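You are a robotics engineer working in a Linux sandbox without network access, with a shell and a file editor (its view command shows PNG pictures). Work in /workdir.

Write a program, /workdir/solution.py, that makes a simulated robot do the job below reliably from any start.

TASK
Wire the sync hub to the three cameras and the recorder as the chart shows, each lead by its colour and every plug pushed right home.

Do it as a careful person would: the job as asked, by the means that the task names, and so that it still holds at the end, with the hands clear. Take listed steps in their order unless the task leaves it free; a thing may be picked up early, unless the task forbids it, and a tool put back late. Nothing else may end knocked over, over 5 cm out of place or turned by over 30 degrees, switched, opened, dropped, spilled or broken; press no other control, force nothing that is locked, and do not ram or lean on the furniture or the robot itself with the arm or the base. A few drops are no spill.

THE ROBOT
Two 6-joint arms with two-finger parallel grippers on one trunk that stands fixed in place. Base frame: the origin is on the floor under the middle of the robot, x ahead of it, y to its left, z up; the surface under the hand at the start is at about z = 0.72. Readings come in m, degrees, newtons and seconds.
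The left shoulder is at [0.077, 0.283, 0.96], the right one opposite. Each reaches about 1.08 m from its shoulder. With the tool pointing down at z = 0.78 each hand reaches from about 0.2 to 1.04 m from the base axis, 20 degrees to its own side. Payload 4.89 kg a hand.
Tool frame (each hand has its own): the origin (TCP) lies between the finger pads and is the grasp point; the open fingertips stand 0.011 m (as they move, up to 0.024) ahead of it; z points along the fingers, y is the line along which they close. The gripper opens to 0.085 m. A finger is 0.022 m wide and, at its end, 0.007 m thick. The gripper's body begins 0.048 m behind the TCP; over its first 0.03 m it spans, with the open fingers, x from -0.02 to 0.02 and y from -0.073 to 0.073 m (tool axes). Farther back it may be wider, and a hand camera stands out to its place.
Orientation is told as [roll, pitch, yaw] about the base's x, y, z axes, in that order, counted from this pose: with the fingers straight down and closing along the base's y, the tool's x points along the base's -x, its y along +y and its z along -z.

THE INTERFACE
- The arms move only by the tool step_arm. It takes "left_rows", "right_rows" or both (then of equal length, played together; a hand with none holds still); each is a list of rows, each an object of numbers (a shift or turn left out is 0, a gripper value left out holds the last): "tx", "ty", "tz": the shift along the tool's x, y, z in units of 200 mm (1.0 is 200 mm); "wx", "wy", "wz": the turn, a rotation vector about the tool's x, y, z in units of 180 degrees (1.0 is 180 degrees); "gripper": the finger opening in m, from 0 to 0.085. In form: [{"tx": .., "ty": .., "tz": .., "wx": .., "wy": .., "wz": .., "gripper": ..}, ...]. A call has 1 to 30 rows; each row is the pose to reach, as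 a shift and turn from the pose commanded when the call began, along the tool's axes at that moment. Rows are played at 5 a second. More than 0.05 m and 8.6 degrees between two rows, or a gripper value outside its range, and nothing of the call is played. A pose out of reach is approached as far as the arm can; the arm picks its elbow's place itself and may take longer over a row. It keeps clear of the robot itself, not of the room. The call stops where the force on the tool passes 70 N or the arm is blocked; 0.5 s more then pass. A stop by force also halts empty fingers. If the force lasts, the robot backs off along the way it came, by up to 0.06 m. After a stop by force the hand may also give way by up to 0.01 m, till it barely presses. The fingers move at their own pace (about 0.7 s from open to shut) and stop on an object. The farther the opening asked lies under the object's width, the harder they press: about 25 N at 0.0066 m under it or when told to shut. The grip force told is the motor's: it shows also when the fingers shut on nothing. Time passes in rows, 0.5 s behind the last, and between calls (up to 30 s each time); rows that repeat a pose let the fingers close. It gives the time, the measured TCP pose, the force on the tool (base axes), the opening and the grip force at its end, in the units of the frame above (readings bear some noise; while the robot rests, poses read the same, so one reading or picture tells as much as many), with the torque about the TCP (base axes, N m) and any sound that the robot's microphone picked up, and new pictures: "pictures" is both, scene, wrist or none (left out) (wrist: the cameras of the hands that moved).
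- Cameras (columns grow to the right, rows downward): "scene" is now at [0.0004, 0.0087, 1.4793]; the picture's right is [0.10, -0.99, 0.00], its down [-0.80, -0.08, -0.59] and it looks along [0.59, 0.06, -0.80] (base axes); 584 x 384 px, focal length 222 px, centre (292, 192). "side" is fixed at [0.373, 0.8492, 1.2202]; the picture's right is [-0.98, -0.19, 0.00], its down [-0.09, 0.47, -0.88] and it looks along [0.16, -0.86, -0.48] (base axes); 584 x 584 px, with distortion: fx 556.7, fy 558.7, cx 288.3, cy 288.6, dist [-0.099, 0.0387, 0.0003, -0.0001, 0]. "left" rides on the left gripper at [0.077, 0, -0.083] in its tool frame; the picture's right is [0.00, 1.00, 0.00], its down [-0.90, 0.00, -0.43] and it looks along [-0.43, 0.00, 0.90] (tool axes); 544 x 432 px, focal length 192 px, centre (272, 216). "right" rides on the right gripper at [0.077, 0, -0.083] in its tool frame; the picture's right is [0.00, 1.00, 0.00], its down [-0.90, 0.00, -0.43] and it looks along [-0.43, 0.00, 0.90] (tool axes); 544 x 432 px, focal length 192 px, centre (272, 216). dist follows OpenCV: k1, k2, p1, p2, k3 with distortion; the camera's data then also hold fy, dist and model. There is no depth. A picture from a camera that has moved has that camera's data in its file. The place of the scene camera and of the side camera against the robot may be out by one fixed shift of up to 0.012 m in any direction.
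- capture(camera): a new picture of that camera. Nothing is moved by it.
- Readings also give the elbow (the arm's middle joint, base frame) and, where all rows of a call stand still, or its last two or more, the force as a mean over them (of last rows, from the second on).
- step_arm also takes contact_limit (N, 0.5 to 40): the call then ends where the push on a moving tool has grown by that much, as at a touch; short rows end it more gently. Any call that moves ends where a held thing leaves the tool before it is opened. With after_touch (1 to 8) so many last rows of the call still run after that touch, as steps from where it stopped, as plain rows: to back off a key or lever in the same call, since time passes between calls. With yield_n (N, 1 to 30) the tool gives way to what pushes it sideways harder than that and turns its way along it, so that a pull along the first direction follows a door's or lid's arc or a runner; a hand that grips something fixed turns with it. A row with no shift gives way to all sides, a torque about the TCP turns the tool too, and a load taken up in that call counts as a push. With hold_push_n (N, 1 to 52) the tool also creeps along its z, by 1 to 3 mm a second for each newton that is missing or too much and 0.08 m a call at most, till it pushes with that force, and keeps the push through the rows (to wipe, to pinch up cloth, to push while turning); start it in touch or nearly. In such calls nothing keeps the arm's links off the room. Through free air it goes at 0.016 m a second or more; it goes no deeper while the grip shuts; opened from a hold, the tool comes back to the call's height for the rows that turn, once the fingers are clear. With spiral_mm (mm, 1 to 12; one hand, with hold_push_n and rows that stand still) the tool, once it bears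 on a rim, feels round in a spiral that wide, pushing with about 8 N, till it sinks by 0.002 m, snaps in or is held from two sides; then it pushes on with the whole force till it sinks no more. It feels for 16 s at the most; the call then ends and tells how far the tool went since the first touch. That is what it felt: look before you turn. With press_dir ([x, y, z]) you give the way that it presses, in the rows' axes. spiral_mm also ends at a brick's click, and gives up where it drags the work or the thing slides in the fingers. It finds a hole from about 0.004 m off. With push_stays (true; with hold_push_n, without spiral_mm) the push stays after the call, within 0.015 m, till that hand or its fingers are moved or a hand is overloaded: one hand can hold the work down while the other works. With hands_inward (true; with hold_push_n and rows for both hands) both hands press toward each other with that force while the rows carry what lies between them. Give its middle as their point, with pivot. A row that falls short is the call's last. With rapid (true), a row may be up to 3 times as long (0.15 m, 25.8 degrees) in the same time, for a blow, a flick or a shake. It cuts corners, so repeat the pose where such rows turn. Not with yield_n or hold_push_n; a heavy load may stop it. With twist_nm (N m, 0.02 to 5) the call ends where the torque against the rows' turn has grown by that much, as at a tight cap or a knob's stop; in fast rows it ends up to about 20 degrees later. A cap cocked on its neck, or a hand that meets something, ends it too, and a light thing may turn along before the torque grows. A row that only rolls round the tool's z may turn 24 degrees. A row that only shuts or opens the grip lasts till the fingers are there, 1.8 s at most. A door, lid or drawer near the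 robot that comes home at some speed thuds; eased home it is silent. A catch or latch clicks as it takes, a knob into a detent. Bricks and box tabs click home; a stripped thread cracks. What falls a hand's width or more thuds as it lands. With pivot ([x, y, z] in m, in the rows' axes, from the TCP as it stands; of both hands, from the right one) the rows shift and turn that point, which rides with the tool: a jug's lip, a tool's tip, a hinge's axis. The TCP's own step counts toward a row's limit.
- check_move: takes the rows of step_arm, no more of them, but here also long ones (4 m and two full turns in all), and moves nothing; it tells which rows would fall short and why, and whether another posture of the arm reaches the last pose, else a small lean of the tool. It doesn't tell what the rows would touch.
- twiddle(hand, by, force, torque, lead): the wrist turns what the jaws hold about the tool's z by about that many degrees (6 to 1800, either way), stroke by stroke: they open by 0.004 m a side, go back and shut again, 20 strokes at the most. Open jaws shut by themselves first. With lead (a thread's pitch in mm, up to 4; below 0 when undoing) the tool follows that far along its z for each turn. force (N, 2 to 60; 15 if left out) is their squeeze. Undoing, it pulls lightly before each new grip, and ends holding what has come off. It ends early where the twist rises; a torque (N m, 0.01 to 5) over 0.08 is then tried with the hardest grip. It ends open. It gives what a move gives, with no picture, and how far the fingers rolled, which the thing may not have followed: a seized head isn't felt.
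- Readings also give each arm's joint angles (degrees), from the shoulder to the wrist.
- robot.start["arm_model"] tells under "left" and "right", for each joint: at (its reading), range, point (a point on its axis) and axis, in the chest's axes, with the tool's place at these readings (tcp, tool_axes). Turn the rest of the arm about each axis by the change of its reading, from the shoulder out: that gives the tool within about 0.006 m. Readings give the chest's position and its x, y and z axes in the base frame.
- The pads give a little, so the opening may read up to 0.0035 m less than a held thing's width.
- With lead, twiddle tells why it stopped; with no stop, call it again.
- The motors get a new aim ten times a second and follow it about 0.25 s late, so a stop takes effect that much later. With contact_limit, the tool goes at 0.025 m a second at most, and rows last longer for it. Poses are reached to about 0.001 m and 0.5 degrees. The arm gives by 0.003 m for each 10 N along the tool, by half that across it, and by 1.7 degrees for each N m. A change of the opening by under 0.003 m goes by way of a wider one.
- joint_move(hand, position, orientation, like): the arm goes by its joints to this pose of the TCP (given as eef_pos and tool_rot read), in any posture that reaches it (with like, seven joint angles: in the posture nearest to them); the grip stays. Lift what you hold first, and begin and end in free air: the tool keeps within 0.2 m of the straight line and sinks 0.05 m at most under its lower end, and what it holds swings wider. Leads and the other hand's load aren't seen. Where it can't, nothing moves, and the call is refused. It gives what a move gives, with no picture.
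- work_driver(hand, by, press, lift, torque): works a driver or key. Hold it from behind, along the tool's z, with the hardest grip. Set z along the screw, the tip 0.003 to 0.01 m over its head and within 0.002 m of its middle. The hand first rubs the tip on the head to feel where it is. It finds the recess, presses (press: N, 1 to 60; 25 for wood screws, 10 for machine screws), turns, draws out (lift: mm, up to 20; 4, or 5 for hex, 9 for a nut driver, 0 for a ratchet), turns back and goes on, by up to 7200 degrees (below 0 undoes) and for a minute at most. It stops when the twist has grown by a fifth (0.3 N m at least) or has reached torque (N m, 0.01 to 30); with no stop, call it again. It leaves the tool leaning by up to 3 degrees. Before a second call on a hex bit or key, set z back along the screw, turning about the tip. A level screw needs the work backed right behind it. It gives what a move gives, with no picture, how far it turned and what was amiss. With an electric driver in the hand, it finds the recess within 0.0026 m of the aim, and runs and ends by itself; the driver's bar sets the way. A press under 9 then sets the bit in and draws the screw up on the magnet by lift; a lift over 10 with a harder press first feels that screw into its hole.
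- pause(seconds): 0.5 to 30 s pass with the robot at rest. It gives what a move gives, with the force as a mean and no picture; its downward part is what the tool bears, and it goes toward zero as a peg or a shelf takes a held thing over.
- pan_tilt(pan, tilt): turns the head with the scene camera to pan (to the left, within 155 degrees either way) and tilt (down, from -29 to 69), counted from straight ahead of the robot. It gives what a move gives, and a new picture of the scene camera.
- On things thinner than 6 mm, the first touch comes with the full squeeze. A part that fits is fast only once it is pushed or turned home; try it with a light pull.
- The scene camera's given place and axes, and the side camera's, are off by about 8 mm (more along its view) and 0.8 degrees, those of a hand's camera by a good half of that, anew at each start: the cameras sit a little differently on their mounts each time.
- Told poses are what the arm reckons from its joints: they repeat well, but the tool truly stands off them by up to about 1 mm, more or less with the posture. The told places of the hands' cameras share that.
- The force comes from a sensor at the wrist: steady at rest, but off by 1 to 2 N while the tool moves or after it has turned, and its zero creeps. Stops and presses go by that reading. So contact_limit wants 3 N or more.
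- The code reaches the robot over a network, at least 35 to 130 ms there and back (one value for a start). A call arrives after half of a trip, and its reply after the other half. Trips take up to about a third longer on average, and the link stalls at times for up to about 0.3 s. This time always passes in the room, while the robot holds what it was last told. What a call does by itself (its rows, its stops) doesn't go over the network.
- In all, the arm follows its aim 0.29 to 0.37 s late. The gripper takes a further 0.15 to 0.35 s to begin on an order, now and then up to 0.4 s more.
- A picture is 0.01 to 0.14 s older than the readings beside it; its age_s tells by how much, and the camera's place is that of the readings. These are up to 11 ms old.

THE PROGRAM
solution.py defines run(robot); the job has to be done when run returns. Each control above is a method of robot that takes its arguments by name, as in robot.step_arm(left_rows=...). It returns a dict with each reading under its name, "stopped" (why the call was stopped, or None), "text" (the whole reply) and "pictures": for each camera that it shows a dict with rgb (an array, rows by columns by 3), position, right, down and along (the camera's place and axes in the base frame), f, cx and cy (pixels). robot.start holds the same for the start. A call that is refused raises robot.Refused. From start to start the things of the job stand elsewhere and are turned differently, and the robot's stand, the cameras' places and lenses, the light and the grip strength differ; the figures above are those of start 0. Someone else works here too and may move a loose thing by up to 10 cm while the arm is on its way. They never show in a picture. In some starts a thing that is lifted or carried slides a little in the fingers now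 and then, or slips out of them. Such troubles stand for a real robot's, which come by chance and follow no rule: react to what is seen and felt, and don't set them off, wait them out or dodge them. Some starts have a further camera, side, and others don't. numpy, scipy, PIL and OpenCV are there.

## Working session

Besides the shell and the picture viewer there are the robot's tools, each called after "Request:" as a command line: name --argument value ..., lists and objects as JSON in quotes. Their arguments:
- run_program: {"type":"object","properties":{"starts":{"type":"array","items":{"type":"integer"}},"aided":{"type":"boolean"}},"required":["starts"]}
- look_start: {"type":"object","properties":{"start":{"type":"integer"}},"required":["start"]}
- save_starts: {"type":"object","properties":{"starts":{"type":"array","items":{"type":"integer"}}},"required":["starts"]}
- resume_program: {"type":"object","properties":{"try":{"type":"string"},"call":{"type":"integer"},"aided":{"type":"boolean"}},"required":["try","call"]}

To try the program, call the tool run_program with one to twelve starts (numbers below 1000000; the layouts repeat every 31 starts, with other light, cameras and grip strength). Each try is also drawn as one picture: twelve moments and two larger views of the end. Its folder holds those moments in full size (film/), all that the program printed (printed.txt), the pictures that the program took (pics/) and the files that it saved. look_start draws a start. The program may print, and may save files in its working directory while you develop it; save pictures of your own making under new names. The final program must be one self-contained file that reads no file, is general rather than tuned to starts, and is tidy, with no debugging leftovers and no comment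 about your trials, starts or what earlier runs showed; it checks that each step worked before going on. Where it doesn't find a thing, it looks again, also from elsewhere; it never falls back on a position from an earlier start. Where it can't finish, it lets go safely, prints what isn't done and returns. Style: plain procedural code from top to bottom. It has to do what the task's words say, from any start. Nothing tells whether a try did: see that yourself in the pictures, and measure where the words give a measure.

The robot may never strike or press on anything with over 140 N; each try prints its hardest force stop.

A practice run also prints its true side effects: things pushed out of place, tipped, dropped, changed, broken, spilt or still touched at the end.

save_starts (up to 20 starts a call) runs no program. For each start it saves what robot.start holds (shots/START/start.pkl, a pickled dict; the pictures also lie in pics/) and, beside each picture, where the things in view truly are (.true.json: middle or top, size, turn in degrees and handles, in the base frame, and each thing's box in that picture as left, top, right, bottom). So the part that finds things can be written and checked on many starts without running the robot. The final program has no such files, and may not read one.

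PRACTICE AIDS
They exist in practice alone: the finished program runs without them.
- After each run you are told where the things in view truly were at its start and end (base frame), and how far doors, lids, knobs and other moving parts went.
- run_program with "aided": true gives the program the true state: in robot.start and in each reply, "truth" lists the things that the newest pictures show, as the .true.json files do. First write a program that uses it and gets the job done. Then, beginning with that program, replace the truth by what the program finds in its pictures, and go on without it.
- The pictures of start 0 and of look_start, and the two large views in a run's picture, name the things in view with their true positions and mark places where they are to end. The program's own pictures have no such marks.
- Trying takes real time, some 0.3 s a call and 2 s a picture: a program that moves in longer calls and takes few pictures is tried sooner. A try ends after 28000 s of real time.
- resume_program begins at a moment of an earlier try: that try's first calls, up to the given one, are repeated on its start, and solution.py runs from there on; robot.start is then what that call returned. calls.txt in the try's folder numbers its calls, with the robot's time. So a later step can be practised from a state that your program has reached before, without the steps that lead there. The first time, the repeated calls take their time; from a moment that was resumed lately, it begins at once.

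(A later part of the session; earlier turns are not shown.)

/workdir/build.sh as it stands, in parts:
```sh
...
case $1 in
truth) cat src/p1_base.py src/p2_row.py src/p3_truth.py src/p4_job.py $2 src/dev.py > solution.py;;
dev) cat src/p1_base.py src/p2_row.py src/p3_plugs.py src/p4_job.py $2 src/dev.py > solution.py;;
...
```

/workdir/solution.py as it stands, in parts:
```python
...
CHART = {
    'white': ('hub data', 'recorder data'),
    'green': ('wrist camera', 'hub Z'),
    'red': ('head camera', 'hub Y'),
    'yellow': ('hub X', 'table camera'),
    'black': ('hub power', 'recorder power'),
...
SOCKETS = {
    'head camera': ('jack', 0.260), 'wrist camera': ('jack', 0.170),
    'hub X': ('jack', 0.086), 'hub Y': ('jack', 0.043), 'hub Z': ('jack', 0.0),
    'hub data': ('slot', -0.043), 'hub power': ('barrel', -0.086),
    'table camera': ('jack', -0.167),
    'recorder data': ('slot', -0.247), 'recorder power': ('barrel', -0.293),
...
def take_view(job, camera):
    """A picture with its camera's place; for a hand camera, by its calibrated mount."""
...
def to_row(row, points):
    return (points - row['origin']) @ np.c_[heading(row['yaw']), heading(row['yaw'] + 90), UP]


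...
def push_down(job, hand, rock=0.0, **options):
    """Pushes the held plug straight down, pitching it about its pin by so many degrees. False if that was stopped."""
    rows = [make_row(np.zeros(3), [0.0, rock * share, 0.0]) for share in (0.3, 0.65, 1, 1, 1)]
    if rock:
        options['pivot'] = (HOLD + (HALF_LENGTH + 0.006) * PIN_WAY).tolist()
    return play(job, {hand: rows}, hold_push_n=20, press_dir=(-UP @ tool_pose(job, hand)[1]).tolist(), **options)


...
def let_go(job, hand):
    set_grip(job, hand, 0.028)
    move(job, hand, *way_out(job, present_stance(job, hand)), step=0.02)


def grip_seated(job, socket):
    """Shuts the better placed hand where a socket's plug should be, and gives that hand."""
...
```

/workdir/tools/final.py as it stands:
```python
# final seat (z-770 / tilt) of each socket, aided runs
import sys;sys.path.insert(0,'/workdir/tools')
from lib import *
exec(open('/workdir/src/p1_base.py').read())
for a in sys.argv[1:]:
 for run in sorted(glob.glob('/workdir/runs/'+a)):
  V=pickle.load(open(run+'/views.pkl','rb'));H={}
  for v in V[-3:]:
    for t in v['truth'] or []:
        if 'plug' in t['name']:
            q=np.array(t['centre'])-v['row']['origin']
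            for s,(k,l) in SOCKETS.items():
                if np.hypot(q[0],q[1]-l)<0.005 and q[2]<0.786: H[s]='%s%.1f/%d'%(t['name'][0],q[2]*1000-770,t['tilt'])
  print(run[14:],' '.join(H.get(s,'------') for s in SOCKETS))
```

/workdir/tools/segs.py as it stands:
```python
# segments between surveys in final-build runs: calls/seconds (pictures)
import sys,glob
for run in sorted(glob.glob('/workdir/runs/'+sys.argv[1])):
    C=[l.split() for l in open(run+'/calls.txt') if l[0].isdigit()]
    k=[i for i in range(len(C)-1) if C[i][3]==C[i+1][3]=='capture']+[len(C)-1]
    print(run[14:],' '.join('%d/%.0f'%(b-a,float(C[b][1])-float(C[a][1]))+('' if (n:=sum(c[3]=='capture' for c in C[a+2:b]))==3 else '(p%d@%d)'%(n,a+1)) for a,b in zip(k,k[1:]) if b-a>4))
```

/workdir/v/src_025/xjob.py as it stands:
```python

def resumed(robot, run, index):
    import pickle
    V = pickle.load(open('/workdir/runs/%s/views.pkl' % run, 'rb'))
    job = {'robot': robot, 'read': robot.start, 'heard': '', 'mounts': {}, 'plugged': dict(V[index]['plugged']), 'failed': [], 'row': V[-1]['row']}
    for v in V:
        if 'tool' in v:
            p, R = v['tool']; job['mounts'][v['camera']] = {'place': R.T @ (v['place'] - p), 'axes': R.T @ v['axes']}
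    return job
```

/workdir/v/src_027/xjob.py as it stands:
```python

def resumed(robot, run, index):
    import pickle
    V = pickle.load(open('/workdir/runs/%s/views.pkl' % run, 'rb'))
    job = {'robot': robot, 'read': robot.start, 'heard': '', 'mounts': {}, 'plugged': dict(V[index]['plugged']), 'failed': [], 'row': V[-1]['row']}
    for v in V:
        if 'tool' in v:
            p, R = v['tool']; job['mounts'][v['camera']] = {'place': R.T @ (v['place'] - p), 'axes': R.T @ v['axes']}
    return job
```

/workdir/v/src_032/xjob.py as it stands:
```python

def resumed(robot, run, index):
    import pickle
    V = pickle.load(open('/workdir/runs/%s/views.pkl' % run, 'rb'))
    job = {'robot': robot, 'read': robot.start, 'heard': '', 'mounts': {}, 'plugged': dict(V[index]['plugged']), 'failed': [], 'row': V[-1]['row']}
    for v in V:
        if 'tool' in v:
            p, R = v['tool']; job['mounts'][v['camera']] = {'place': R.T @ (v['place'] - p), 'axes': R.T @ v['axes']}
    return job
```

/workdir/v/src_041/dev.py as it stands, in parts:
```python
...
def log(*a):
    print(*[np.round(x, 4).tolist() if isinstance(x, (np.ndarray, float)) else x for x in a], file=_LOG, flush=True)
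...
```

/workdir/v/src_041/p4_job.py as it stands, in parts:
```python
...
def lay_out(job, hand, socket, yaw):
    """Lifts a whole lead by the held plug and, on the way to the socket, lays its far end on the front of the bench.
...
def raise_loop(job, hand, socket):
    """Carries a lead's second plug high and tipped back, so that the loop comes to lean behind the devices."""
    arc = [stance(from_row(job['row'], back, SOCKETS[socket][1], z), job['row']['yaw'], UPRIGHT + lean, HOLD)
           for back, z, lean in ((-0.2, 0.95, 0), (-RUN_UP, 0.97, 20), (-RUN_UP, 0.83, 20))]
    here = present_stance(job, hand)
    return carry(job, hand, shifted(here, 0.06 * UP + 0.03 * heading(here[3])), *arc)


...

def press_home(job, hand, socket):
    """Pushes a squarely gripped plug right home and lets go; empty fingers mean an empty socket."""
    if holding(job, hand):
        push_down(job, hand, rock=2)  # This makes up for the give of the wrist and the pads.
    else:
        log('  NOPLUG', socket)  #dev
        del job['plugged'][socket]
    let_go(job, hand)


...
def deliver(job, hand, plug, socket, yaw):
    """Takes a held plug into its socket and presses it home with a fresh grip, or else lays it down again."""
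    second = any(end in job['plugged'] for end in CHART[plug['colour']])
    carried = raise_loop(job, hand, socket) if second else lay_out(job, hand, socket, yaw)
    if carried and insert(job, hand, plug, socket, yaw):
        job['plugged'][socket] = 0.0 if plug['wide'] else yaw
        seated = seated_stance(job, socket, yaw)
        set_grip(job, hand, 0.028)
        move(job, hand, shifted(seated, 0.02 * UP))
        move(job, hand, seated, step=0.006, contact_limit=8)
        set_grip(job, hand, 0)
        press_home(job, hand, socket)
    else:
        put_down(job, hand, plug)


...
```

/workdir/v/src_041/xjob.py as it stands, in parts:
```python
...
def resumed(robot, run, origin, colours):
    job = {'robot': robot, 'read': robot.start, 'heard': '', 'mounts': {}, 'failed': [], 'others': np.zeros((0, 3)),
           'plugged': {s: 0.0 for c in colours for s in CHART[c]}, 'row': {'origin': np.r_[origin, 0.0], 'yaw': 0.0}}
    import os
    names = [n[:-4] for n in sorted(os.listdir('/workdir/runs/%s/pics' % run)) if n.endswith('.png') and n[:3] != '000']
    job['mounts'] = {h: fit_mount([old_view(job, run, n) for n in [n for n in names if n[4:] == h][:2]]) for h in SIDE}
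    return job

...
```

Request:
run_program --starts '[187,188,189,190,191,192,194,199,209,211,214,216]'

```text
start 187: the program ran to its end; ended at 522 s after 261 calls; force stops 0; side effects: none; picture: runs/042_start187/film.png
truly, at the start (base frame, m): red sync lead middle [0.467, -0.045, 0.723]; red plug middle [0.474, 0.204, 0.727], turned -2.0 degrees; red plug middle [0.46, -0.294, 0.727], turned 178.0 degrees; white sync lead middle [0.527, -0.039, 0.723]; white plug middle [0.523, 0.208, 0.727], turned 3.0 degrees; white plug middle [0.528, -0.285, 0.727], turned 180.0 degrees; yellow sync lead middle [0.551, 0.092, 0.723]; yellow plug middle [0.542, 0.341, 0.727], turned 12.0 degrees; yellow plug middle [0.549, -0.157, 0.727], turned -179.0 degrees; black sync lead middle [0.627, 0.188, 0.724]; black plug middle [0.673, 0.43, 0.727], turned -11.0 degrees; black plug middle [0.581, -0.053, 0.727], turned 169.0 degrees; green sync lead middle [0.636, 0.136, 0.723]; green plug middle [0.602, 0.382, 0.727], turned -4.0 degrees; green plug middle [0.662, -0.109, 0.727], turned 179.0 degrees; round bubble level middle [0.525, 0.447, 0.729], turned 0.0 degrees
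truly, at the end (base frame, m): red sync lead middle [0.751, 0.174, 0.848]; red plug middle [0.717, 0.31, 0.775], turned 59.0 degrees; red plug middle [0.717, 0.093, 0.775], turned -180.0 degrees; white sync lead middle [0.756, -0.081, 0.801]; white plug middle [0.717, 0.007, 0.778], turned 0.0 degrees; white plug middle [0.717, -0.197, 0.778], turned 180.0 degrees; yellow sync lead middle [0.725, 0.025, 0.842]; yellow plug middle [0.717, 0.136, 0.775], turned 1.0 degrees; yellow plug middle [0.717, -0.117, 0.775], turned 120.0 degrees; black sync lead middle [0.733, -0.11, 0.814]; black plug middle [0.717, -0.036, 0.777], turned -1.0 degrees; black plug middle [0.716, -0.244, 0.778], turned 120.0 degrees; green sync lead middle [0.765, 0.123, 0.781]; green plug middle [0.717, 0.22, 0.775], turned 59.0 degrees; green plug middle [0.717, 0.05, 0.775], turned -89.0 degrees; white pattern block middle [0.461, 0.575, 0.732], turned -90.0 degrees
All five leads are plugged in.

start 188: the program ran to its end; ended at 550 s after 274 calls; force stops 0; side effects: none; picture: runs/042_start188/film.png
truly, at the start (base frame, m): red sync lead middle [0.674, -0.33, 0.724]; red plug middle [0.606, -0.092, 0.727], turned 12.0 degrees; red plug middle [0.736, -0.569, 0.727], turned -166.0 degrees; white sync lead middle [0.653, -0.138, 0.724]; white plug middle [0.678, 0.106, 0.727], turned -1.0 degrees; white plug middle [0.578, -0.369, 0.727], turned 150.0 degrees; yellow sync lead middle [0.687, -0.263, 0.724]; yellow plug middle [0.635, -0.027, 0.728], turned 26.0 degrees; yellow plug middle [0.663, -0.506, 0.727], turned 168.0 degrees; black sync lead middle [0.737, -0.158, 0.723]; black plug middle [0.726, 0.088, 0.727], turned 6.0 degrees; black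 plug middle [0.748, -0.405, 0.727], turned -177.0 degrees; green sync lead middle [0.784, -0.227, 0.723]; green plug middle [0.767, 0.022, 0.727], turned 4.0 degrees; green plug middle [0.8, -0.475, 0.727], turned -176.0 degrees; yellow pattern block middle [0.611, 0.197, 0.732], turned -86.0 degrees
truly, at the end (base frame, m): red sync lead middle [0.904, -0.077, 0.841]; red plug middle [0.867, -0.157, 0.775], turned 180.0 degrees; red plug middle [0.867, 0.06, 0.775], turned 58.0 degrees; white sync lead middle [0.912, -0.318, 0.783]; white plug middle [0.867, -0.447, 0.778], turned -180.0 degrees; white plug middle [0.867, -0.243, 0.778], turned 0.0 degrees; yellow sync lead middle [0.93, -0.228, 0.832]; yellow plug middle [0.867, -0.114, 0.775], turned 0.0 degrees; yellow plug middle [0.867, -0.367, 0.775], turned 120.0 degrees; black sync lead middle [0.885, -0.359, 0.803]; black plug middle [0.867, -0.286, 0.777], turned 0.0 degrees; black plug middle [0.867, -0.493, 0.777], turned 122.0 degrees; green sync lead middle [0.925, -0.14, 0.804]; green plug middle [0.867, -0.03, 0.775], turned 60.0 degrees; green plug middle [0.867, -0.2, 0.775], turned 180.0 degrees; white pattern block middle [0.611, 0.325, 0.732], turned -90.0 degrees
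All five leads are plugged in.

start 189: the program ran to its end; ended at 540 s after 273 calls; force stops 0; side effects: none; picture: runs/042_start189/film.png
truly, at the start (base frame, m): red sync lead middle [0.51, 0.037, 0.723]; red plug middle [0.514, 0.286, 0.727], turned -1.0 degrees; red plug middle [0.506, -0.212, 0.727], turned 179.0 degrees; white sync lead middle [0.576, 0.083, 0.723]; white plug middle [0.585, 0.33, 0.727], turned -2.0 degrees; white plug middle [0.569, -0.163, 0.727], turned 178.0 degrees; yellow sync lead middle [0.613, -0.062, 0.723]; yellow plug middle [0.606, 0.186, 0.727], turned 2.0 degrees; yellow plug middle [0.622, -0.311, 0.727], turned -178.0 degrees; black sync lead middle [0.695, 0.089, 0.723]; black plug middle [0.722, 0.331, 0.727], turned -1.0 degrees; black plug middle [0.667, -0.152, 0.727], turned -176.0 degrees; green sync lead middle [0.699, -0.064, 0.724]; green plug middle [0.677, 0.183, 0.728], turned 7.0 degrees; green plug middle [0.709, -0.312, 0.727], turned -176.0 degrees; round bubble level middle [0.575, 0.397, 0.729], turned 0.0 degrees
truly, at the end (base frame, m): red sync lead middle [0.801, 0.124, 0.85]; red plug middle [0.767, 0.26, 0.775], turned 59.0 degrees; red plug middle [0.767, 0.043, 0.775], turned -180.0 degrees; white sync lead middle [0.806, -0.13, 0.8]; white plug middle [0.767, -0.043, 0.778], turned -1.0 degrees; white plug middle [0.767, -0.247, 0.778], turned 179.0 degrees; yellow sync lead middle [0.773, -0.026, 0.841]; yellow plug middle [0.767, 0.086, 0.775], turned -1.0 degrees; yellow plug middle [0.767, -0.167, 0.775], turned 120.0 degrees; black sync lead middle [0.79, -0.157, 0.825]; black plug middle [0.767, -0.086, 0.777], turned 0.0 degrees; black plug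 middle [0.766, -0.294, 0.778], turned 120.0 degrees; green sync lead middle [0.827, 0.062, 0.802]; green plug middle [0.767, 0.17, 0.775], turned 60.0 degrees; green plug middle [0.767, 0.0, 0.775], turned -180.0 degrees; white pattern block middle [0.511, 0.525, 0.732], turned -90.0 degrees
All five leads are plugged in.

start 190: the program ran to its end; ended at 535 s after 265 calls; force stops 0; side effects: none; picture: runs/042_start190/film.png
truly, at the start (base frame, m): red sync lead middle [0.469, -0.034, 0.723]; red plug middle [0.465, 0.215, 0.727], turned 1.0 degrees; red plug middle [0.473, -0.283, 0.727], turned -179.0 degrees; white sync lead middle [0.523, 0.058, 0.723]; white plug middle [0.507, 0.305, 0.727], turned 4.0 degrees; white plug middle [0.54, -0.187, 0.727], turned -176.0 degrees; yellow sync lead middle [0.637, -0.153, 0.724]; yellow plug middle [0.575, 0.085, 0.727], turned 7.0 degrees; yellow plug middle [0.705, -0.392, 0.727], turned -167.0 degrees; black sync lead middle [0.621, 0.016, 0.723]; black plug middle [0.596, 0.26, 0.727], turned 5.0 degrees; black plug middle [0.639, -0.229, 0.727], turned -170.0 degrees; green sync lead middle [0.677, -0.072, 0.723]; green plug middle [0.685, 0.178, 0.727], turned -5.0 degrees; green plug middle [0.648, -0.316, 0.728], turned 161.0 degrees; round bubble level middle [0.575, 0.397, 0.729], turned 0.0 degrees
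truly, at the end (base frame, m): red sync lead middle [0.812, 0.123, 0.827]; red plug middle [0.767, 0.26, 0.775], turned 59.0 degrees; red plug middle [0.767, 0.043, 0.775], turned -179.0 degrees; white sync lead middle [0.809, -0.12, 0.794]; white plug middle [0.767, -0.043, 0.778], turned 1.0 degrees; white plug middle [0.767, -0.247, 0.778], turned -180.0 degrees; yellow sync lead middle [0.831, -0.038, 0.813]; yellow plug middle [0.767, -0.167, 0.775], turned 120.0 degrees; yellow plug middle [0.767, 0.086, 0.775], turned 0.0 degrees; black sync lead middle [0.789, -0.163, 0.8]; black plug middle [0.767, -0.086, 0.777], turned 0.0 degrees; black plug middle [0.766, -0.294, 0.778], turned 120.0 degrees; green sync lead middle [0.815, 0.066, 0.786]; green plug middle [0.767, 0.0, 0.775], turned -180.0 degrees; green plug middle [0.767, 0.17, 0.775], turned 60.0 degrees; white pattern block middle [0.511, 0.525, 0.732], turned -90.0 degrees
All five leads are plugged in.

start 191: the program ran to its end; ended at 553 s after 274 calls; force stops 0; side effects: none; picture: runs/042_start191/film.png
truly, at the start (base frame, m): red sync lead middle [0.462, -0.004, 0.723]; red plug middle [0.434, 0.244, 0.727], turned 7.0 degrees; red plug middle [0.498, -0.25, 0.727], turned -166.0 degrees; white sync lead middle [0.49, 0.089, 0.723]; white plug middle [0.486, 0.336, 0.727], turned 1.0 degrees; white plug middle [0.495, -0.156, 0.727], turned 179.0 degrees; yellow sync lead middle [0.544, -0.012, 0.723]; yellow plug middle [0.556, 0.237, 0.727], turned -2.0 degrees; yellow plug middle [0.535, -0.261, 0.727], turned 178.0 degrees; black sync lead middle [0.607, 0.135, 0.723]; black plug middle [0.598, 0.381, 0.727], turned 2.0 degrees; black plug middle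 [0.616, -0.112, 0.727], turned -178.0 degrees; green sync lead middle [0.631, 0.03, 0.723]; green plug middle [0.616, 0.279, 0.727], turned 3.0 degrees; green plug middle [0.644, -0.219, 0.727], turned -177.0 degrees; brass thumb nut middle [0.588, 0.511, 0.728], turned 0.0 degrees
truly, at the end (base frame, m): red sync lead middle [0.756, 0.173, 0.839]; red plug middle [0.717, 0.31, 0.775], turned 58.0 degrees; red plug middle [0.717, 0.093, 0.775], turned -179.0 degrees; white sync lead middle [0.762, -0.07, 0.782]; white plug middle [0.717, -0.197, 0.778], turned 179.0 degrees; white plug middle [0.717, 0.007, 0.777], turned -1.0 degrees; yellow sync lead middle [0.785, 0.021, 0.837]; yellow plug middle [0.717, 0.136, 0.775], turned 0.0 degrees; yellow plug middle [0.717, -0.117, 0.775], turned 120.0 degrees; black sync lead middle [0.738, -0.11, 0.799]; black plug middle [0.717, -0.036, 0.777], turned 0.0 degrees; black plug middle [0.717, -0.243, 0.777], turned 121.0 degrees; green sync lead middle [0.776, 0.11, 0.802]; green plug middle [0.717, 0.22, 0.775], turned 58.0 degrees; green plug middle [0.717, 0.05, 0.775], turned -180.0 degrees; white pattern block middle [0.461, 0.575, 0.732], turned -90.0 degrees
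All five leads are plugged in.

start 192: the program ran to its end; ended at 564 s after 273 calls; force stops 0; side effects: none; picture: runs/042_start192/film.png
truly, at the start (base frame, m): red sync lead middle [0.428, 0.03, 0.723]; red plug middle [0.398, 0.278, 0.727], turned 7.0 degrees; red plug middle [0.457, -0.217, 0.727], turned -173.0 degrees; white sync lead middle [0.559, 0.113, 0.724]; white plug middle [0.539, 0.357, 0.727], turned 1.0 degrees; white plug middle [0.587, -0.128, 0.728], turned -168.0 degrees; yellow sync lead middle [0.566, -0.005, 0.723]; yellow plug middle [0.563, 0.242, 0.728], turned -6.0 degrees; yellow plug middle [0.58, -0.253, 0.727], turned -177.0 degrees; black sync lead middle [0.613, 0.221, 0.723]; black plug middle [0.61, 0.468, 0.727], turned 1.0 degrees; black plug middle [0.616, -0.026, 0.727], turned -180.0 degrees; green sync lead middle [0.634, 0.04, 0.723]; green plug middle [0.639, 0.29, 0.727], turned -2.0 degrees; green plug middle [0.623, -0.208, 0.727], turned 178.0 degrees; round bubble level middle [0.525, 0.497, 0.729], turned 0.0 degrees
truly, at the end (base frame, m): red sync lead middle [0.757, 0.222, 0.842]; red plug middle [0.717, 0.36, 0.775], turned 59.0 degrees; red plug middle [0.717, 0.143, 0.775], turned 180.0 degrees; white sync lead middle [0.758, -0.018, 0.788]; white plug middle [0.717, 0.057, 0.778], turned 1.0 degrees; white plug middle [0.717, -0.147, 0.778], turned -180.0 degrees; yellow sync lead middle [0.785, 0.067, 0.841]; yellow plug middle [0.717, 0.186, 0.775], turned 0.0 degrees; yellow plug middle [0.717, -0.067, 0.775], turned 120.0 degrees; black sync lead middle [0.739, -0.062, 0.799]; black plug middle [0.717, 0.014, 0.777], turned 1.0 degrees; black plug middle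 [0.717, -0.193, 0.777], turned 121.0 degrees; green sync lead middle [0.771, 0.155, 0.806]; green plug middle [0.717, 0.1, 0.775], turned -179.0 degrees; green plug middle [0.717, 0.27, 0.775], turned 60.0 degrees; white pattern block middle [0.461, 0.625, 0.732], turned -90.0 degrees
All five leads are plugged in.

start 194: the program ran to its end; ended at 508 s after 262 calls; force stops 0; side effects: none; picture: runs/042_start194/film.png
truly, at the start (base frame, m): red sync lead middle [0.582, -0.12, 0.723]; red plug middle [0.575, 0.129, 0.727], turned 1.0 degrees; red plug middle [0.588, -0.369, 0.727], turned -179.0 degrees; white sync lead middle [0.675, -0.261, 0.723]; white plug middle [0.662, -0.015, 0.727], turned 3.0 degrees; white plug middle [0.688, -0.507, 0.727], turned -177.0 degrees; yellow sync lead middle [0.727, -0.318, 0.725]; yellow plug middle [0.657, -0.082, 0.731], turned 21.0 degrees; yellow plug middle [0.756, -0.564, 0.727], turned -179.0 degrees; black sync lead middle [0.717, -0.2, 0.723]; black plug middle [0.721, 0.045, 0.727], turned 1.0 degrees; black plug middle [0.725, -0.444, 0.727], turned -172.0 degrees; green sync lead middle [0.785, -0.189, 0.723]; green plug middle [0.807, 0.059, 0.727], turned -5.0 degrees; green plug middle [0.762, -0.437, 0.727], turned 175.0 degrees; yellow pattern block middle [0.611, 0.197, 0.732], turned -86.0 degrees
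truly, at the end (base frame, m): red sync lead middle [0.907, -0.078, 0.841]; red plug middle [0.867, 0.06, 0.775], turned 59.0 degrees; red plug middle [0.867, -0.157, 0.775], turned 180.0 degrees; white sync lead middle [0.909, -0.322, 0.788]; white plug middle [0.867, -0.243, 0.777], turned 0.0 degrees; white plug middle [0.867, -0.447, 0.778], turned 180.0 degrees; yellow sync lead middle [0.935, -0.231, 0.837]; yellow plug middle [0.867, -0.114, 0.775], turned -1.0 degrees; yellow plug middle [0.867, -0.367, 0.775], turned 121.0 degrees; black sync lead middle [0.889, -0.361, 0.799]; black plug middle [0.867, -0.286, 0.777], turned 0.0 degrees; black plug middle [0.867, -0.493, 0.777], turned 120.0 degrees; green sync lead middle [0.923, -0.143, 0.804]; green plug middle [0.867, -0.2, 0.775], turned 180.0 degrees; green plug middle [0.867, -0.03, 0.775], turned 59.0 degrees; white pattern block middle [0.611, 0.325, 0.732], turned -90.0 degrees
All five leads are plugged in.

start 199: the program ran to its end; ended at 533 s after 261 calls; force stops 0; side effects: none; picture: runs/042_start199/film.png
truly, at the start (base frame, m): red sync lead middle [0.574, -0.251, 0.723]; red plug middle [0.62, -0.007, 0.727], turned -11.0 degrees; red plug middle [0.527, -0.496, 0.727], turned 169.0 degrees; white sync lead middle [0.651, -0.109, 0.723]; white plug middle [0.644, 0.138, 0.727], turned 2.0 degrees; white plug middle [0.66, -0.355, 0.727], turned -178.0 degrees; yellow sync lead middle [0.706, -0.24, 0.723]; yellow plug middle [0.703, 0.009, 0.727], turned 1.0 degrees; yellow plug middle [0.71, -0.489, 0.727], turned -179.0 degrees; black sync lead middle [0.77, -0.156, 0.723]; black plug middle [0.803, 0.083, 0.727], turned 6.0 degrees; black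 plug middle [0.745, -0.394, 0.727], turned -174.0 degrees; green sync lead middle [0.78, -0.246, 0.724]; green plug middle [0.742, -0.001, 0.727], turned 16.0 degrees; green plug middle [0.786, -0.494, 0.727], turned -177.0 degrees; yellow pattern block middle [0.611, 0.197, 0.732], turned -86.0 degrees
truly, at the end (base frame, m): red sync lead middle [0.906, -0.076, 0.841]; red plug middle [0.867, 0.06, 0.775], turned 60.0 degrees; red plug middle [0.867, -0.157, 0.775], turned 180.0 degrees; white sync lead middle [0.91, -0.322, 0.788]; white plug middle [0.867, -0.243, 0.777], turned 0.0 degrees; white plug middle [0.867, -0.447, 0.778], turned 180.0 degrees; yellow sync lead middle [0.936, -0.233, 0.836]; yellow plug middle [0.867, -0.114, 0.775], turned 1.0 degrees; yellow plug middle [0.867, -0.367, 0.775], turned 121.0 degrees; black sync lead middle [0.893, -0.355, 0.82]; black plug middle [0.867, -0.286, 0.777], turned -1.0 degrees; black plug middle [0.867, -0.493, 0.777], turned 120.0 degrees; green sync lead middle [0.927, -0.139, 0.802]; green plug middle [0.867, -0.03, 0.775], turned 60.0 degrees; green plug middle [0.867, -0.2, 0.775], turned 180.0 degrees; white pattern block middle [0.611, 0.325, 0.732], turned -90.0 degrees
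All five leads are plugged in.

start 209: the program ran to its end; ended at 510 s after 262 calls; force stops 0; side effects: none; picture: runs/042_start209/film.png
truly, at the start (base frame, m): red sync lead middle [0.588, -0.263, 0.723]; red plug middle [0.601, -0.015, 0.727], turned -3.0 degrees; red plug middle [0.574, -0.512, 0.727], turned 177.0 degrees; white sync lead middle [0.696, -0.156, 0.723]; white plug middle [0.719, 0.087, 0.727], turned -8.0 degrees; white plug middle [0.667, -0.397, 0.728], turned 176.0 degrees; yellow sync lead middle [0.673, -0.288, 0.724]; yellow plug middle [0.713, -0.047, 0.728], turned -19.0 degrees; yellow plug middle [0.642, -0.533, 0.727], turned 174.0 degrees; black sync lead middle [0.766, -0.118, 0.723]; black plug middle [0.781, 0.127, 0.727], turned -7.0 degrees; black plug middle [0.751, -0.364, 0.727], turned 176.0 degrees; green sync lead middle [0.773, -0.239, 0.723]; green plug middle [0.802, 0.009, 0.727], turned -14.0 degrees; green plug middle [0.76, -0.487, 0.727], turned 177.0 degrees; yellow pattern block middle [0.611, 0.197, 0.732], turned -86.0 degrees
truly, at the end (base frame, m): red sync lead middle [0.908, -0.078, 0.839]; red plug middle [0.867, 0.06, 0.775], turned 60.0 degrees; red plug middle [0.867, -0.157, 0.775], turned 180.0 degrees; white sync lead middle [0.909, -0.322, 0.788]; white plug middle [0.867, -0.243, 0.778], turned 0.0 degrees; white plug middle [0.867, -0.447, 0.778], turned -180.0 degrees; yellow sync lead middle [0.934, -0.23, 0.834]; yellow plug middle [0.867, -0.114, 0.775], turned 0.0 degrees; yellow plug middle [0.867, -0.367, 0.775], turned 120.0 degrees; black sync lead middle [0.887, -0.36, 0.8]; black plug middle [0.867, -0.286, 0.777], turned 1.0 degrees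; black plug middle [0.867, -0.493, 0.777], turned 121.0 degrees; green sync lead middle [0.92, -0.142, 0.799]; green plug middle [0.867, -0.2, 0.775], turned 180.0 degrees; green plug middle [0.867, -0.03, 0.775], turned 59.0 degrees; white pattern block middle [0.611, 0.325, 0.732], turned -90.0 degrees
All five leads are plugged in.

start 211: the program ran to its end; ended at 496 s after 262 calls; force stops 0; side effects: none; picture: runs/042_start211/film.png
truly, at the start (base frame, m): red sync lead middle [0.473, 0.028, 0.723]; red plug middle [0.501, 0.275, 0.727], turned -6.0 degrees; red plug middle [0.446, -0.22, 0.727], turned 174.0 degrees; white sync lead middle [0.567, -0.026, 0.723]; white plug middle [0.544, 0.219, 0.727], turned 6.0 degrees; white plug middle [0.592, -0.271, 0.727], turned -174.0 degrees; yellow sync lead middle [0.65, 0.122, 0.724]; yellow plug middle [0.703, 0.363, 0.727], turned -11.0 degrees; yellow plug middle [0.593, -0.119, 0.727], turned 170.0 degrees; black sync lead middle [0.626, 0.053, 0.723]; black plug middle [0.625, 0.299, 0.727], turned 1.0 degrees; black plug middle [0.631, -0.194, 0.727], turned 178.0 degrees; green sync lead middle [0.676, 0.022, 0.724]; green plug middle [0.645, 0.267, 0.727], turned 11.0 degrees; green plug middle [0.659, -0.225, 0.727], turned 172.0 degrees; round bubble level middle [0.575, 0.447, 0.729], turned 0.0 degrees
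truly, at the end (base frame, m): red sync lead middle [0.807, 0.173, 0.839]; red plug middle [0.767, 0.31, 0.775], turned 60.0 degrees; red plug middle [0.767, 0.093, 0.775], turned -180.0 degrees; white sync lead middle [0.811, -0.074, 0.787]; white plug middle [0.767, 0.007, 0.778], turned 1.0 degrees; white plug middle [0.767, -0.197, 0.778], turned -180.0 degrees; yellow sync lead middle [0.834, 0.018, 0.831]; yellow plug middle [0.767, 0.136, 0.775], turned 1.0 degrees; yellow plug middle [0.767, -0.117, 0.775], turned 120.0 degrees; black sync lead middle [0.794, -0.107, 0.82]; black plug middle [0.767, -0.036, 0.777], turned 0.0 degrees; black plug middle [0.766, -0.243, 0.777], turned 121.0 degrees; green sync lead middle [0.822, 0.108, 0.8]; green plug middle [0.767, 0.05, 0.775], turned -180.0 degrees; green plug middle [0.767, 0.22, 0.775], turned 60.0 degrees; white pattern block middle [0.511, 0.575, 0.732], turned -90.0 degrees
All five leads are plugged in.

start 214: the program ran to its end; ended at 568 s after 272 calls; force stops 0; side effects: none; picture: runs/042_start214/film.png
truly, at the start (base frame, m): red sync lead middle [0.506, -0.033, 0.723]; red plug middle [0.463, 0.212, 0.727], turned 10.0 degrees; red plug middle [0.549, -0.278, 0.727], turned -170.0 degrees; white sync lead middle [0.575, 0.13, 0.723]; white plug middle [0.573, 0.377, 0.727], turned 1.0 degrees; white plug middle [0.579, -0.116, 0.727], turned -179.0 degrees; yellow sync lead middle [0.601, 0.015, 0.723]; yellow plug middle [0.586, 0.263, 0.727], turned 3.0 degrees; yellow plug middle [0.617, -0.234, 0.727], turned -177.0 degrees; black sync lead middle [0.661, 0.173, 0.723]; black plug middle [0.679, 0.418, 0.727], turned -7.0 degrees; black plug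 middle [0.643, -0.073, 0.727], turned 176.0 degrees; green sync lead middle [0.702, 0.041, 0.723]; green plug middle [0.713, 0.289, 0.727], turned -12.0 degrees; green plug middle [0.718, -0.206, 0.727], turned -176.0 degrees; yellow pattern block middle [0.511, 0.497, 0.732], turned -86.0 degrees
truly, at the end (base frame, m): red sync lead middle [0.835, 0.228, 0.831]; red plug middle [0.767, 0.36, 0.775], turned 60.0 degrees; red plug middle [0.767, 0.143, 0.775], turned -179.0 degrees; white sync lead middle [0.809, -0.023, 0.788]; white plug middle [0.767, 0.057, 0.778], turned 1.0 degrees; white plug middle [0.767, -0.147, 0.778], turned 180.0 degrees; yellow sync lead middle [0.834, 0.07, 0.835]; yellow plug middle [0.767, 0.186, 0.775], turned 1.0 degrees; yellow plug middle [0.767, -0.067, 0.775], turned 120.0 degrees; black sync lead middle [0.788, -0.06, 0.8]; black plug middle [0.767, 0.014, 0.777], turned -1.0 degrees; black plug middle [0.767, -0.193, 0.777], turned 119.0 degrees; green sync lead middle [0.827, 0.161, 0.806]; green plug middle [0.767, 0.27, 0.775], turned 60.0 degrees; green plug middle [0.767, 0.1, 0.775], turned 180.0 degrees; white pattern block middle [0.511, 0.625, 0.732], turned -90.0 degrees
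All five leads are plugged in.

start 216: the program ran to its end; ended at 514 s after 264 calls; force stops 0; side effects: none; picture: runs/042_start216/film.png
truly, at the start (base frame, m): red sync lead middle [0.558, -0.022, 0.723]; red plug middle [0.57, 0.227, 0.727], turned -3.0 degrees; red plug middle [0.545, -0.271, 0.727], turned 177.0 degrees; white sync lead middle [0.513, 0.051, 0.723]; white plug middle [0.543, 0.296, 0.727], turned -7.0 degrees; white plug middle [0.485, -0.194, 0.727], turned 173.0 degrees; yellow sync lead middle [0.68, 0.193, 0.724]; yellow plug middle [0.729, 0.433, 0.727], turned -4.0 degrees; yellow plug middle [0.616, -0.042, 0.727], turned 173.0 degrees; black sync lead middle [0.688, 0.153, 0.724]; black plug middle [0.68, 0.398, 0.727], turned 0.0 degrees; black plug middle [0.665, -0.091, 0.727], turned 168.0 degrees; green sync lead middle [0.684, 0.068, 0.723]; green plug middle [0.696, 0.307, 0.728], turned 16.0 degrees; green plug middle [0.641, -0.174, 0.727], turned 176.0 degrees; round bubble level middle [0.575, 0.497, 0.729], turned 0.0 degrees
truly, at the end (base frame, m): red sync lead middle [0.842, 0.236, 0.833]; red plug middle [0.767, 0.143, 0.775], turned -180.0 degrees; red plug middle [0.767, 0.36, 0.775], turned 60.0 degrees; white sync lead middle [0.813, -0.025, 0.782]; white plug middle [0.767, -0.147, 0.778], turned -180.0 degrees; white plug middle [0.767, 0.057, 0.777], turned 0.0 degrees; yellow sync lead middle [0.821, 0.047, 0.807]; yellow plug middle [0.767, 0.186, 0.775], turned 90.0 degrees; yellow plug middle [0.767, -0.067, 0.775], turned -59.0 degrees; black sync lead middle [0.828, -0.067, 0.81]; black plug middle [0.767, 0.014, 0.777], turned 91.0 degrees; black plug middle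 [0.768, -0.193, 0.778], turned 31.0 degrees; green sync lead middle [0.814, 0.158, 0.783]; green plug middle [0.767, 0.1, 0.775], turned 180.0 degrees; green plug middle [0.767, 0.27, 0.775], turned 59.0 degrees; white pattern block middle [0.511, 0.625, 0.732], turned -90.0 degrees
All five leads are plugged in.
```

```bash
cd /workdir; python3 tools/segs.py '042_*' | cut -c1-140; cat tools/zhist.py; python3 tools/zhist.py 037_start140 'recorder power' | cut -c1-600; python3 tools/zhist.py 037_start157 'recorder power' | cut -c1-600; python3 tools/final.py '026_*'; for s in 187 189 190 191; do n=$(grep -c capture runs/042_start$s/calls.txt); echo $s $n; done
```

```text
042_start187 25/51 24/50 25/54 24/42 25/58 24/44 25/52 24/45 26/59 23/47
042_start188 26/63 24/43 11/21(p1@66) 25/54 24/47 26/61 24/42 25/56 24/42 26/54 23/43
042_start189 26/59 24/45 11/22(p1@66) 25/50 24/52 25/51 24/43 25/56 24/42 26/58 23/42
042_start190 25/51 24/44 27/54 24/53 25/54 24/52 26/54 25/49 26/57 23/48
042_start191 27/61 24/46 25/60 24/47 25/52 24/48 25/54 24/43 11/22(p1@214) 26/54 23/47
042_start192 25/54 24/50 11/22(p1@65) 26/58 24/44 25/52 24/50 25/54 24/52 26/62 23/49
042_start194 25/57 24/44 26/53 24/48 25/48 24/44 25/49 24/40 26/57 23/49
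042_start199 25/58 24/43 25/52 24/42 25/59 24/44 25/54 24/53 26/60 23/48
042_start209 25/59 24/45 26/53 24/41 25/48 24/41 25/60 24/41 26/57 23/46
042_start211 25/54 24/41 26/53 24/41 25/51 24/40 25/49 24/41 26/57 23/49
042_start214 25/58 24/46 11/22(p1@65) 25/57 24/52 25/52 24/52 25/56 24/43 26/60 23/49
042_start216 27/54 24/48 26/54 24/43 26/61 24/42 25/51 24/42 25/56 23/45
import sys,pickle,numpy as np
exec(open('/workdir/src/p1_base.py').read())
V=pickle.load(open('/workdir/runs/'+sys.argv[1]+'/views.pkl','rb'));l=SOCKETS[sys.argv[2]][1];last=None
for v in V:
    for t in v['truth'] or []:
        if 'plug' in t['name']:
            q=np.array(t['centre'])-V[-1]['row']['origin']
            if np.hypot(q[0],q[1]-l)<0.005 and (t['centre'],t['tilt'])!=last:
                last=(t['centre'],t['tilt']);print(v['n'],v['call'],v['tag'],*last,t['yaw'])
115 376 cable_by<clear_socket [0.866, -0.592, 0.795] 8 120.0
118 390 views_from<survey [0.868, -0.593, 0.778] 2 121.0
124 404 cable_by<clear_socket [0.868, -0.593, 0.778] 1 121.0
127 418 views_from [0.867, -0.593, 0.778] 1 121.0
113 360 cable_by<clear_socket [0.866, -0.494, 0.795] 10 121.0
116 374 views_from<survey [0.868, -0.493, 0.778] 2 120.0
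122 388 cable_by<clear_socket [0.867, -0.493, 0.778] 1 120.0
026_start108 r5.0/0 g5.0/0 y5.0/0 r5.0/1 g5.0/1 w8.0/0 b7.0/1 y5.0/1 w8.0/2 b8.0/3
187 59
189 62
190 59
191 62
```

```bash
cd /workdir && cmp solution.py v/solution_041.py && cmp solution.py runs/042_start216/solution.py && echo same; grep -nE "open\(|import |start [0-9]|trial|runs/" solution.py; sed -n '/^def wire_leads/,$p' solution.py
```

```text
same
7:import itertools
9:import cv2
10:import numpy as np
11:from scipy import ndimage
12:from scipy.optimize import least_squares
13:from scipy.spatial.transform import Rotation
328:    trials = []
333:        trials.append((votes.max(), np.unravel_index(votes.argmax(), votes.shape) + np.array(offsets)))
335:    for (kind, left), (i, j) in zip(SOCKETS.values(), max(trials, key=lambda trial: trial[0])[1]):
def wire_leads(job):
    """Wires the leads in order. One that has come out is redone at once; one that fails is tried again last."""
    fails, begun = dict.fromkeys(CHART, 0), set()
    for _ in range(12):
        unfinished = [colour for colour in CHART if free_sockets(job, colour) and fails[colour] < 2]
        if not unfinished:
            return
        colour = min(unfinished, key=fails.get)
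        wire_lead(job, colour)
        fails[colour] += bool(free_sockets(job, colour))
        # A plug pops as it comes out, and work out of turn may have loosened one.
        if 'pop' in job['heard'] or colour in begun:
            check_sockets(job)
        begun.add(colour)


def run(robot):
    job = {'robot': robot, 'read': robot.start, 'heard': '', 'mounts': {}, 'plugged': {}, 'failed': []}
    if not (find_row(job) and calibrate_cameras(job) and find_sockets(job)):
        print('Not done: the sockets were not found, so no lead is plugged in.')
        return
    wire_leads(job)
    move_hands(job, {hand: [park_stance(job, hand)] for hand in SIDE}, {})
    missing = [socket for socket in SOCKETS if socket not in job['plugged']]
    print('Not plugged in: ' + ', '.join(missing) if missing else 'All five leads are plugged in.')
```

View /workdir/runs/042_start187/film.png

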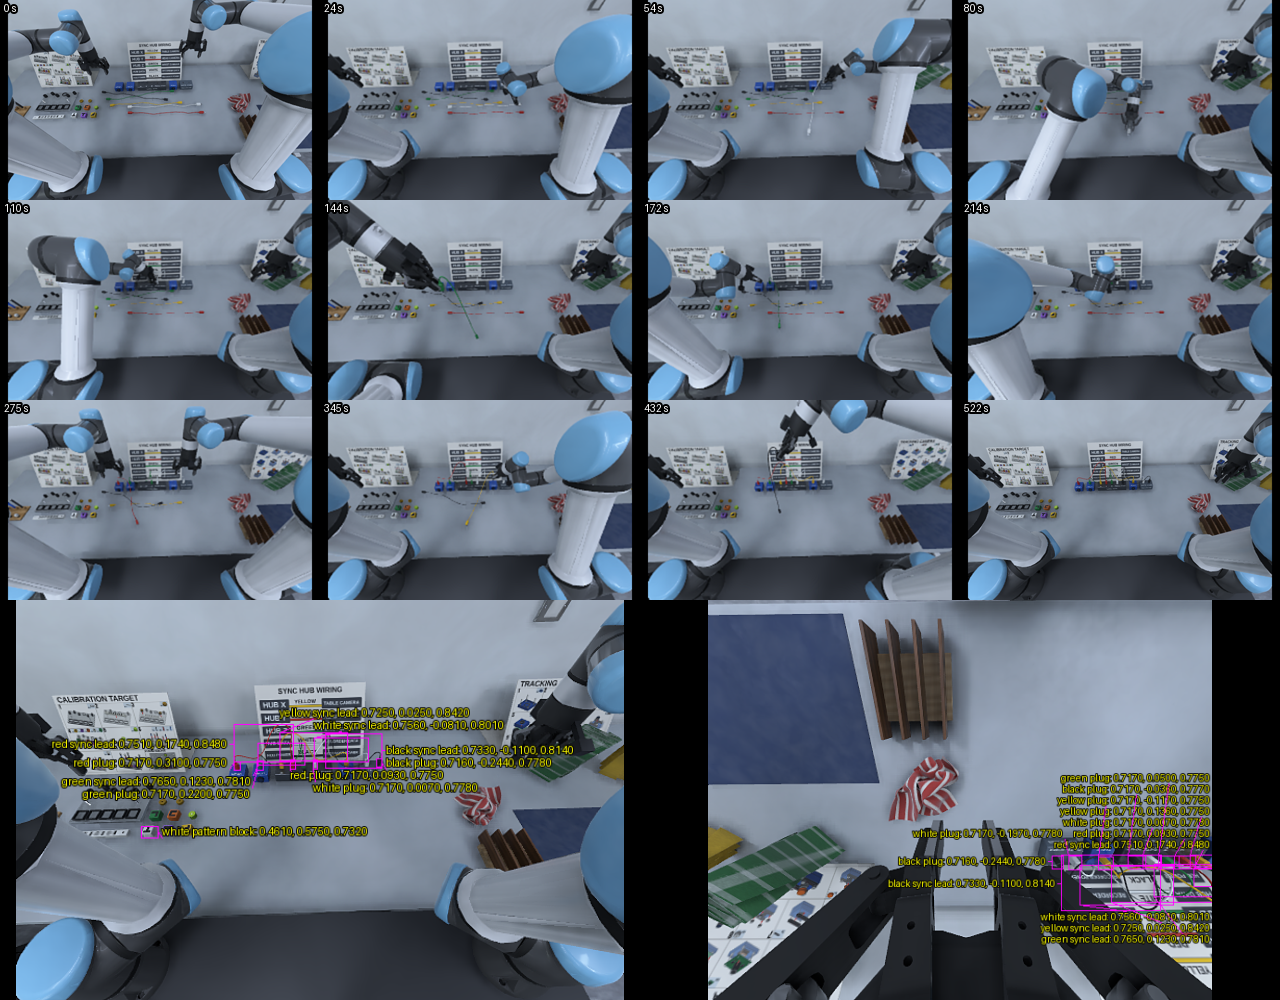

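```bash
cd /workdir; cat > src/x.py <<'E'

def tr(job, tag, socket):
    v = take_view(job, 'right')
    for t in v['truth'] or []:
        q = to_row(job['row'], np.array(t['centre'])) if 'centre' in t else [9, 9]
        if 'plug' in t['name'] and np.hypot(q[0], q[1] - SOCKETS[socket][1]) < 0.006:
            log('TR', tag, t['centre'], t['tilt'], t['yaw'])

def run(robot):
    job = resumed(robot, '042_start187', [0.717, 0.05], list(CHART))
    s = 'recorder power'; job['plugged'][s] = 30.0
    tr(job, 'before', s)
    for dx, rock in ((0, 2), (-0.001, 2), (0.001, 2), (-0.001, 0), (0.001, 4), (0, 2)):
        job['row']['origin'] = np.array([0.717 + dx, 0.05, 0])
        hand = grip_seated(job, s)
        push_down(job, hand, rock=rock)
        tr(job, 'pushed %s %s' % (dx, rock), s)
        let_go(job, hand)
        tr(job, '   free', s)
E
./build.sh dev "src/xjob.py src/x.py"
```

```text
1085 solution.py
```

Request:
resume_program --try "042_start187" --call 261 --aided true

```text
start 187: the program ran to its end; ended at 604 s after 55 calls; force stops 0; side effects: none; picture: runs/043_start187/film.png
truly, at the start (base frame, m): red sync lead middle [0.467, -0.045, 0.723]; red plug middle [0.474, 0.204, 0.727], turned -2.0 degrees; red plug middle [0.46, -0.294, 0.727], turned 178.0 degrees; white sync lead middle [0.527, -0.039, 0.723]; white plug middle [0.523, 0.208, 0.727], turned 3.0 degrees; white plug middle [0.528, -0.285, 0.727], turned 180.0 degrees; yellow sync lead middle [0.551, 0.092, 0.723]; yellow plug middle [0.542, 0.341, 0.727], turned 12.0 degrees; yellow plug middle [0.549, -0.157, 0.727], turned -179.0 degrees; black sync lead middle [0.627, 0.188, 0.724]; black plug middle [0.673, 0.43, 0.727], turned -11.0 degrees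; black plug middle [0.581, -0.053, 0.727], turned 169.0 degrees; green sync lead middle [0.636, 0.136, 0.723]; green plug middle [0.602, 0.382, 0.727], turned -4.0 degrees; green plug middle [0.662, -0.109, 0.727], turned 179.0 degrees; round bubble level middle [0.525, 0.447, 0.729], turned 0.0 degrees
truly, at the end (base frame, m): red sync lead middle [0.751, 0.174, 0.848]; red plug middle [0.717, 0.31, 0.775], turned 59.0 degrees; red plug middle [0.717, 0.093, 0.775], turned -180.0 degrees; white sync lead middle [0.756, -0.081, 0.801]; white plug middle [0.717, 0.007, 0.778], turned 0.0 degrees; white plug middle [0.717, -0.197, 0.778], turned 180.0 degrees; yellow sync lead middle [0.725, 0.025, 0.842]; yellow plug middle [0.717, 0.136, 0.775], turned 1.0 degrees; yellow plug middle [0.717, -0.117, 0.775], turned 120.0 degrees; black sync lead middle [0.734, -0.11, 0.814]; black plug middle [0.717, -0.036, 0.777], turned -1.0 degrees; black plug middle [0.717, -0.243, 0.777], turned 121.0 degrees; green sync lead middle [0.765, 0.123, 0.781]; green plug middle [0.717, 0.22, 0.775], turned 59.0 degrees; green plug middle [0.717, 0.05, 0.775], turned -89.0 degrees; white pattern block middle [0.461, 0.575, 0.732], turned -90.0 degrees
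```

```bash
cd /workdir && cp v/solution_041.py solution.py; grep -hE "^TR|push_down" runs/043_start187/log.txt | cut -c1-140
```

```text
TR before [0.716, -0.244, 0.778] 3 120.0
  #6 t532 push_down r [701.5, -251.7, 793.3] [0.1, -34.0, 30.3] F[-2.3, 0.9, 19.4] w14.8  
TR pushed 0 2 [0.717, -0.243, 0.777] 1 121.0
TR    free [0.717, -0.243, 0.777] 1 121.0
  #15 t545 push_down r [700.4, -252.0, 793.9] [-0.2, -34.4, 30.7] F[-6.1, -2.8, 20.9] w14.8  
TR pushed -0.001 2 [0.717, -0.243, 0.777] 0 121.0
TR    free [0.717, -0.243, 0.777] 0 121.0
  #24 t558 push_down r [701.3, -251.3, 793.9] [-0.6, -33.9, 30.3] F[-6.1, 0.4, 20.7] w15.2  
TR pushed 0.001 2 [0.717, -0.243, 0.777] 1 120.0
TR    free [0.717, -0.243, 0.777] 0 120.0
  #33 t571 push_down r [698.8, -252.9, 793.3] [-0.3, -35.6, 30.1] F[-6.0, 0.7, 22.1] w14.8  
TR pushed -0.001 0 [0.717, -0.243, 0.777] 0 120.0
TR    free [0.717, -0.243, 0.777] 0 120.0
  #42 t585 push_down r [702.9, -250.9, 794.5] [0.1, -32.7, 30.2] F[-7.2, 1.6, 20.1] w14.8  
TR pushed 0.001 4 [0.718, -0.243, 0.777] 2 120.0
TR    free [0.718, -0.243, 0.778] 2 120.0
  #51 t599 push_down r [700.8, -252.1, 793.3] [-0.3, -34.1, 30.5] F[-6.9, -0.4, 21.3] w14.8  
TR pushed 0 2 [0.718, -0.243, 0.777] 2 121.0
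TR    free [0.717, -0.243, 0.777] 1 121.0
```

```bash
cd /workdir && python3 - <<'E'
p='src/p4_job.py'; s=open(p).read()
def rep(a,b):
    global s
    assert s.count(a)==1,(a,s.count(a)); s=s.replace(a,b)
rep('''    second = any(end in job['plugged'] for end in CHART[plug['colour']])
    carried = raise_loop(job, hand, socket) if second else lay_out(job, hand, socket, yaw)
''','''    other_end = next((end for end in CHART[plug['colour']] if end in job['plugged']), None)
    carried = raise_loop(job, hand, socket) if other_end else lay_out(job, hand, socket, yaw)
''')
rep('''        press_home(job, hand, socket)
    else:
        put_down''','''        press_home(job, hand, socket)
        if other_end and SOCKETS[other_end][0] != 'jack':  # A short pin has play, so its lead may have pulled it askew.
            press_home(job, grip_seated(job, other_end), other_end)
    else:
        put_down''')
open(p,'w').write(s)
p='src/p2_row.py'; s=open(p).read()
s=s.replace("max(trials, key=lambda trial: trial[0])","max(options, key=lambda option: option[0])").replace("trials","options")
open(p,'w').write(s)
E
./build.sh final && awk 'length>120 {print FILENAME": "FNR": "length}' solution.py; diff v/solution_041.py solution.py | grep '^>' ; cp solution.py v/solution_044.py; cp -r src v/src_044
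```

```text
962 solution.py
>     options = []
>         options.append((votes.max(), np.unravel_index(votes.argmax(), votes.shape) + np.array(offsets)))
>     for (kind, left), (i, j) in zip(SOCKETS.values(), max(options, key=lambda option: option[0])[1]):
>     other_end = next((end for end in CHART[plug['colour']] if end in job['plugged']), None)
>     carried = raise_loop(job, hand, socket) if other_end else lay_out(job, hand, socket, yaw)
>         if other_end and SOCKETS[other_end][0] != 'jack':  # A short pin has play, so its lead may have pulled it askew.
>             press_home(job, grip_seated(job, other_end), other_end)
```

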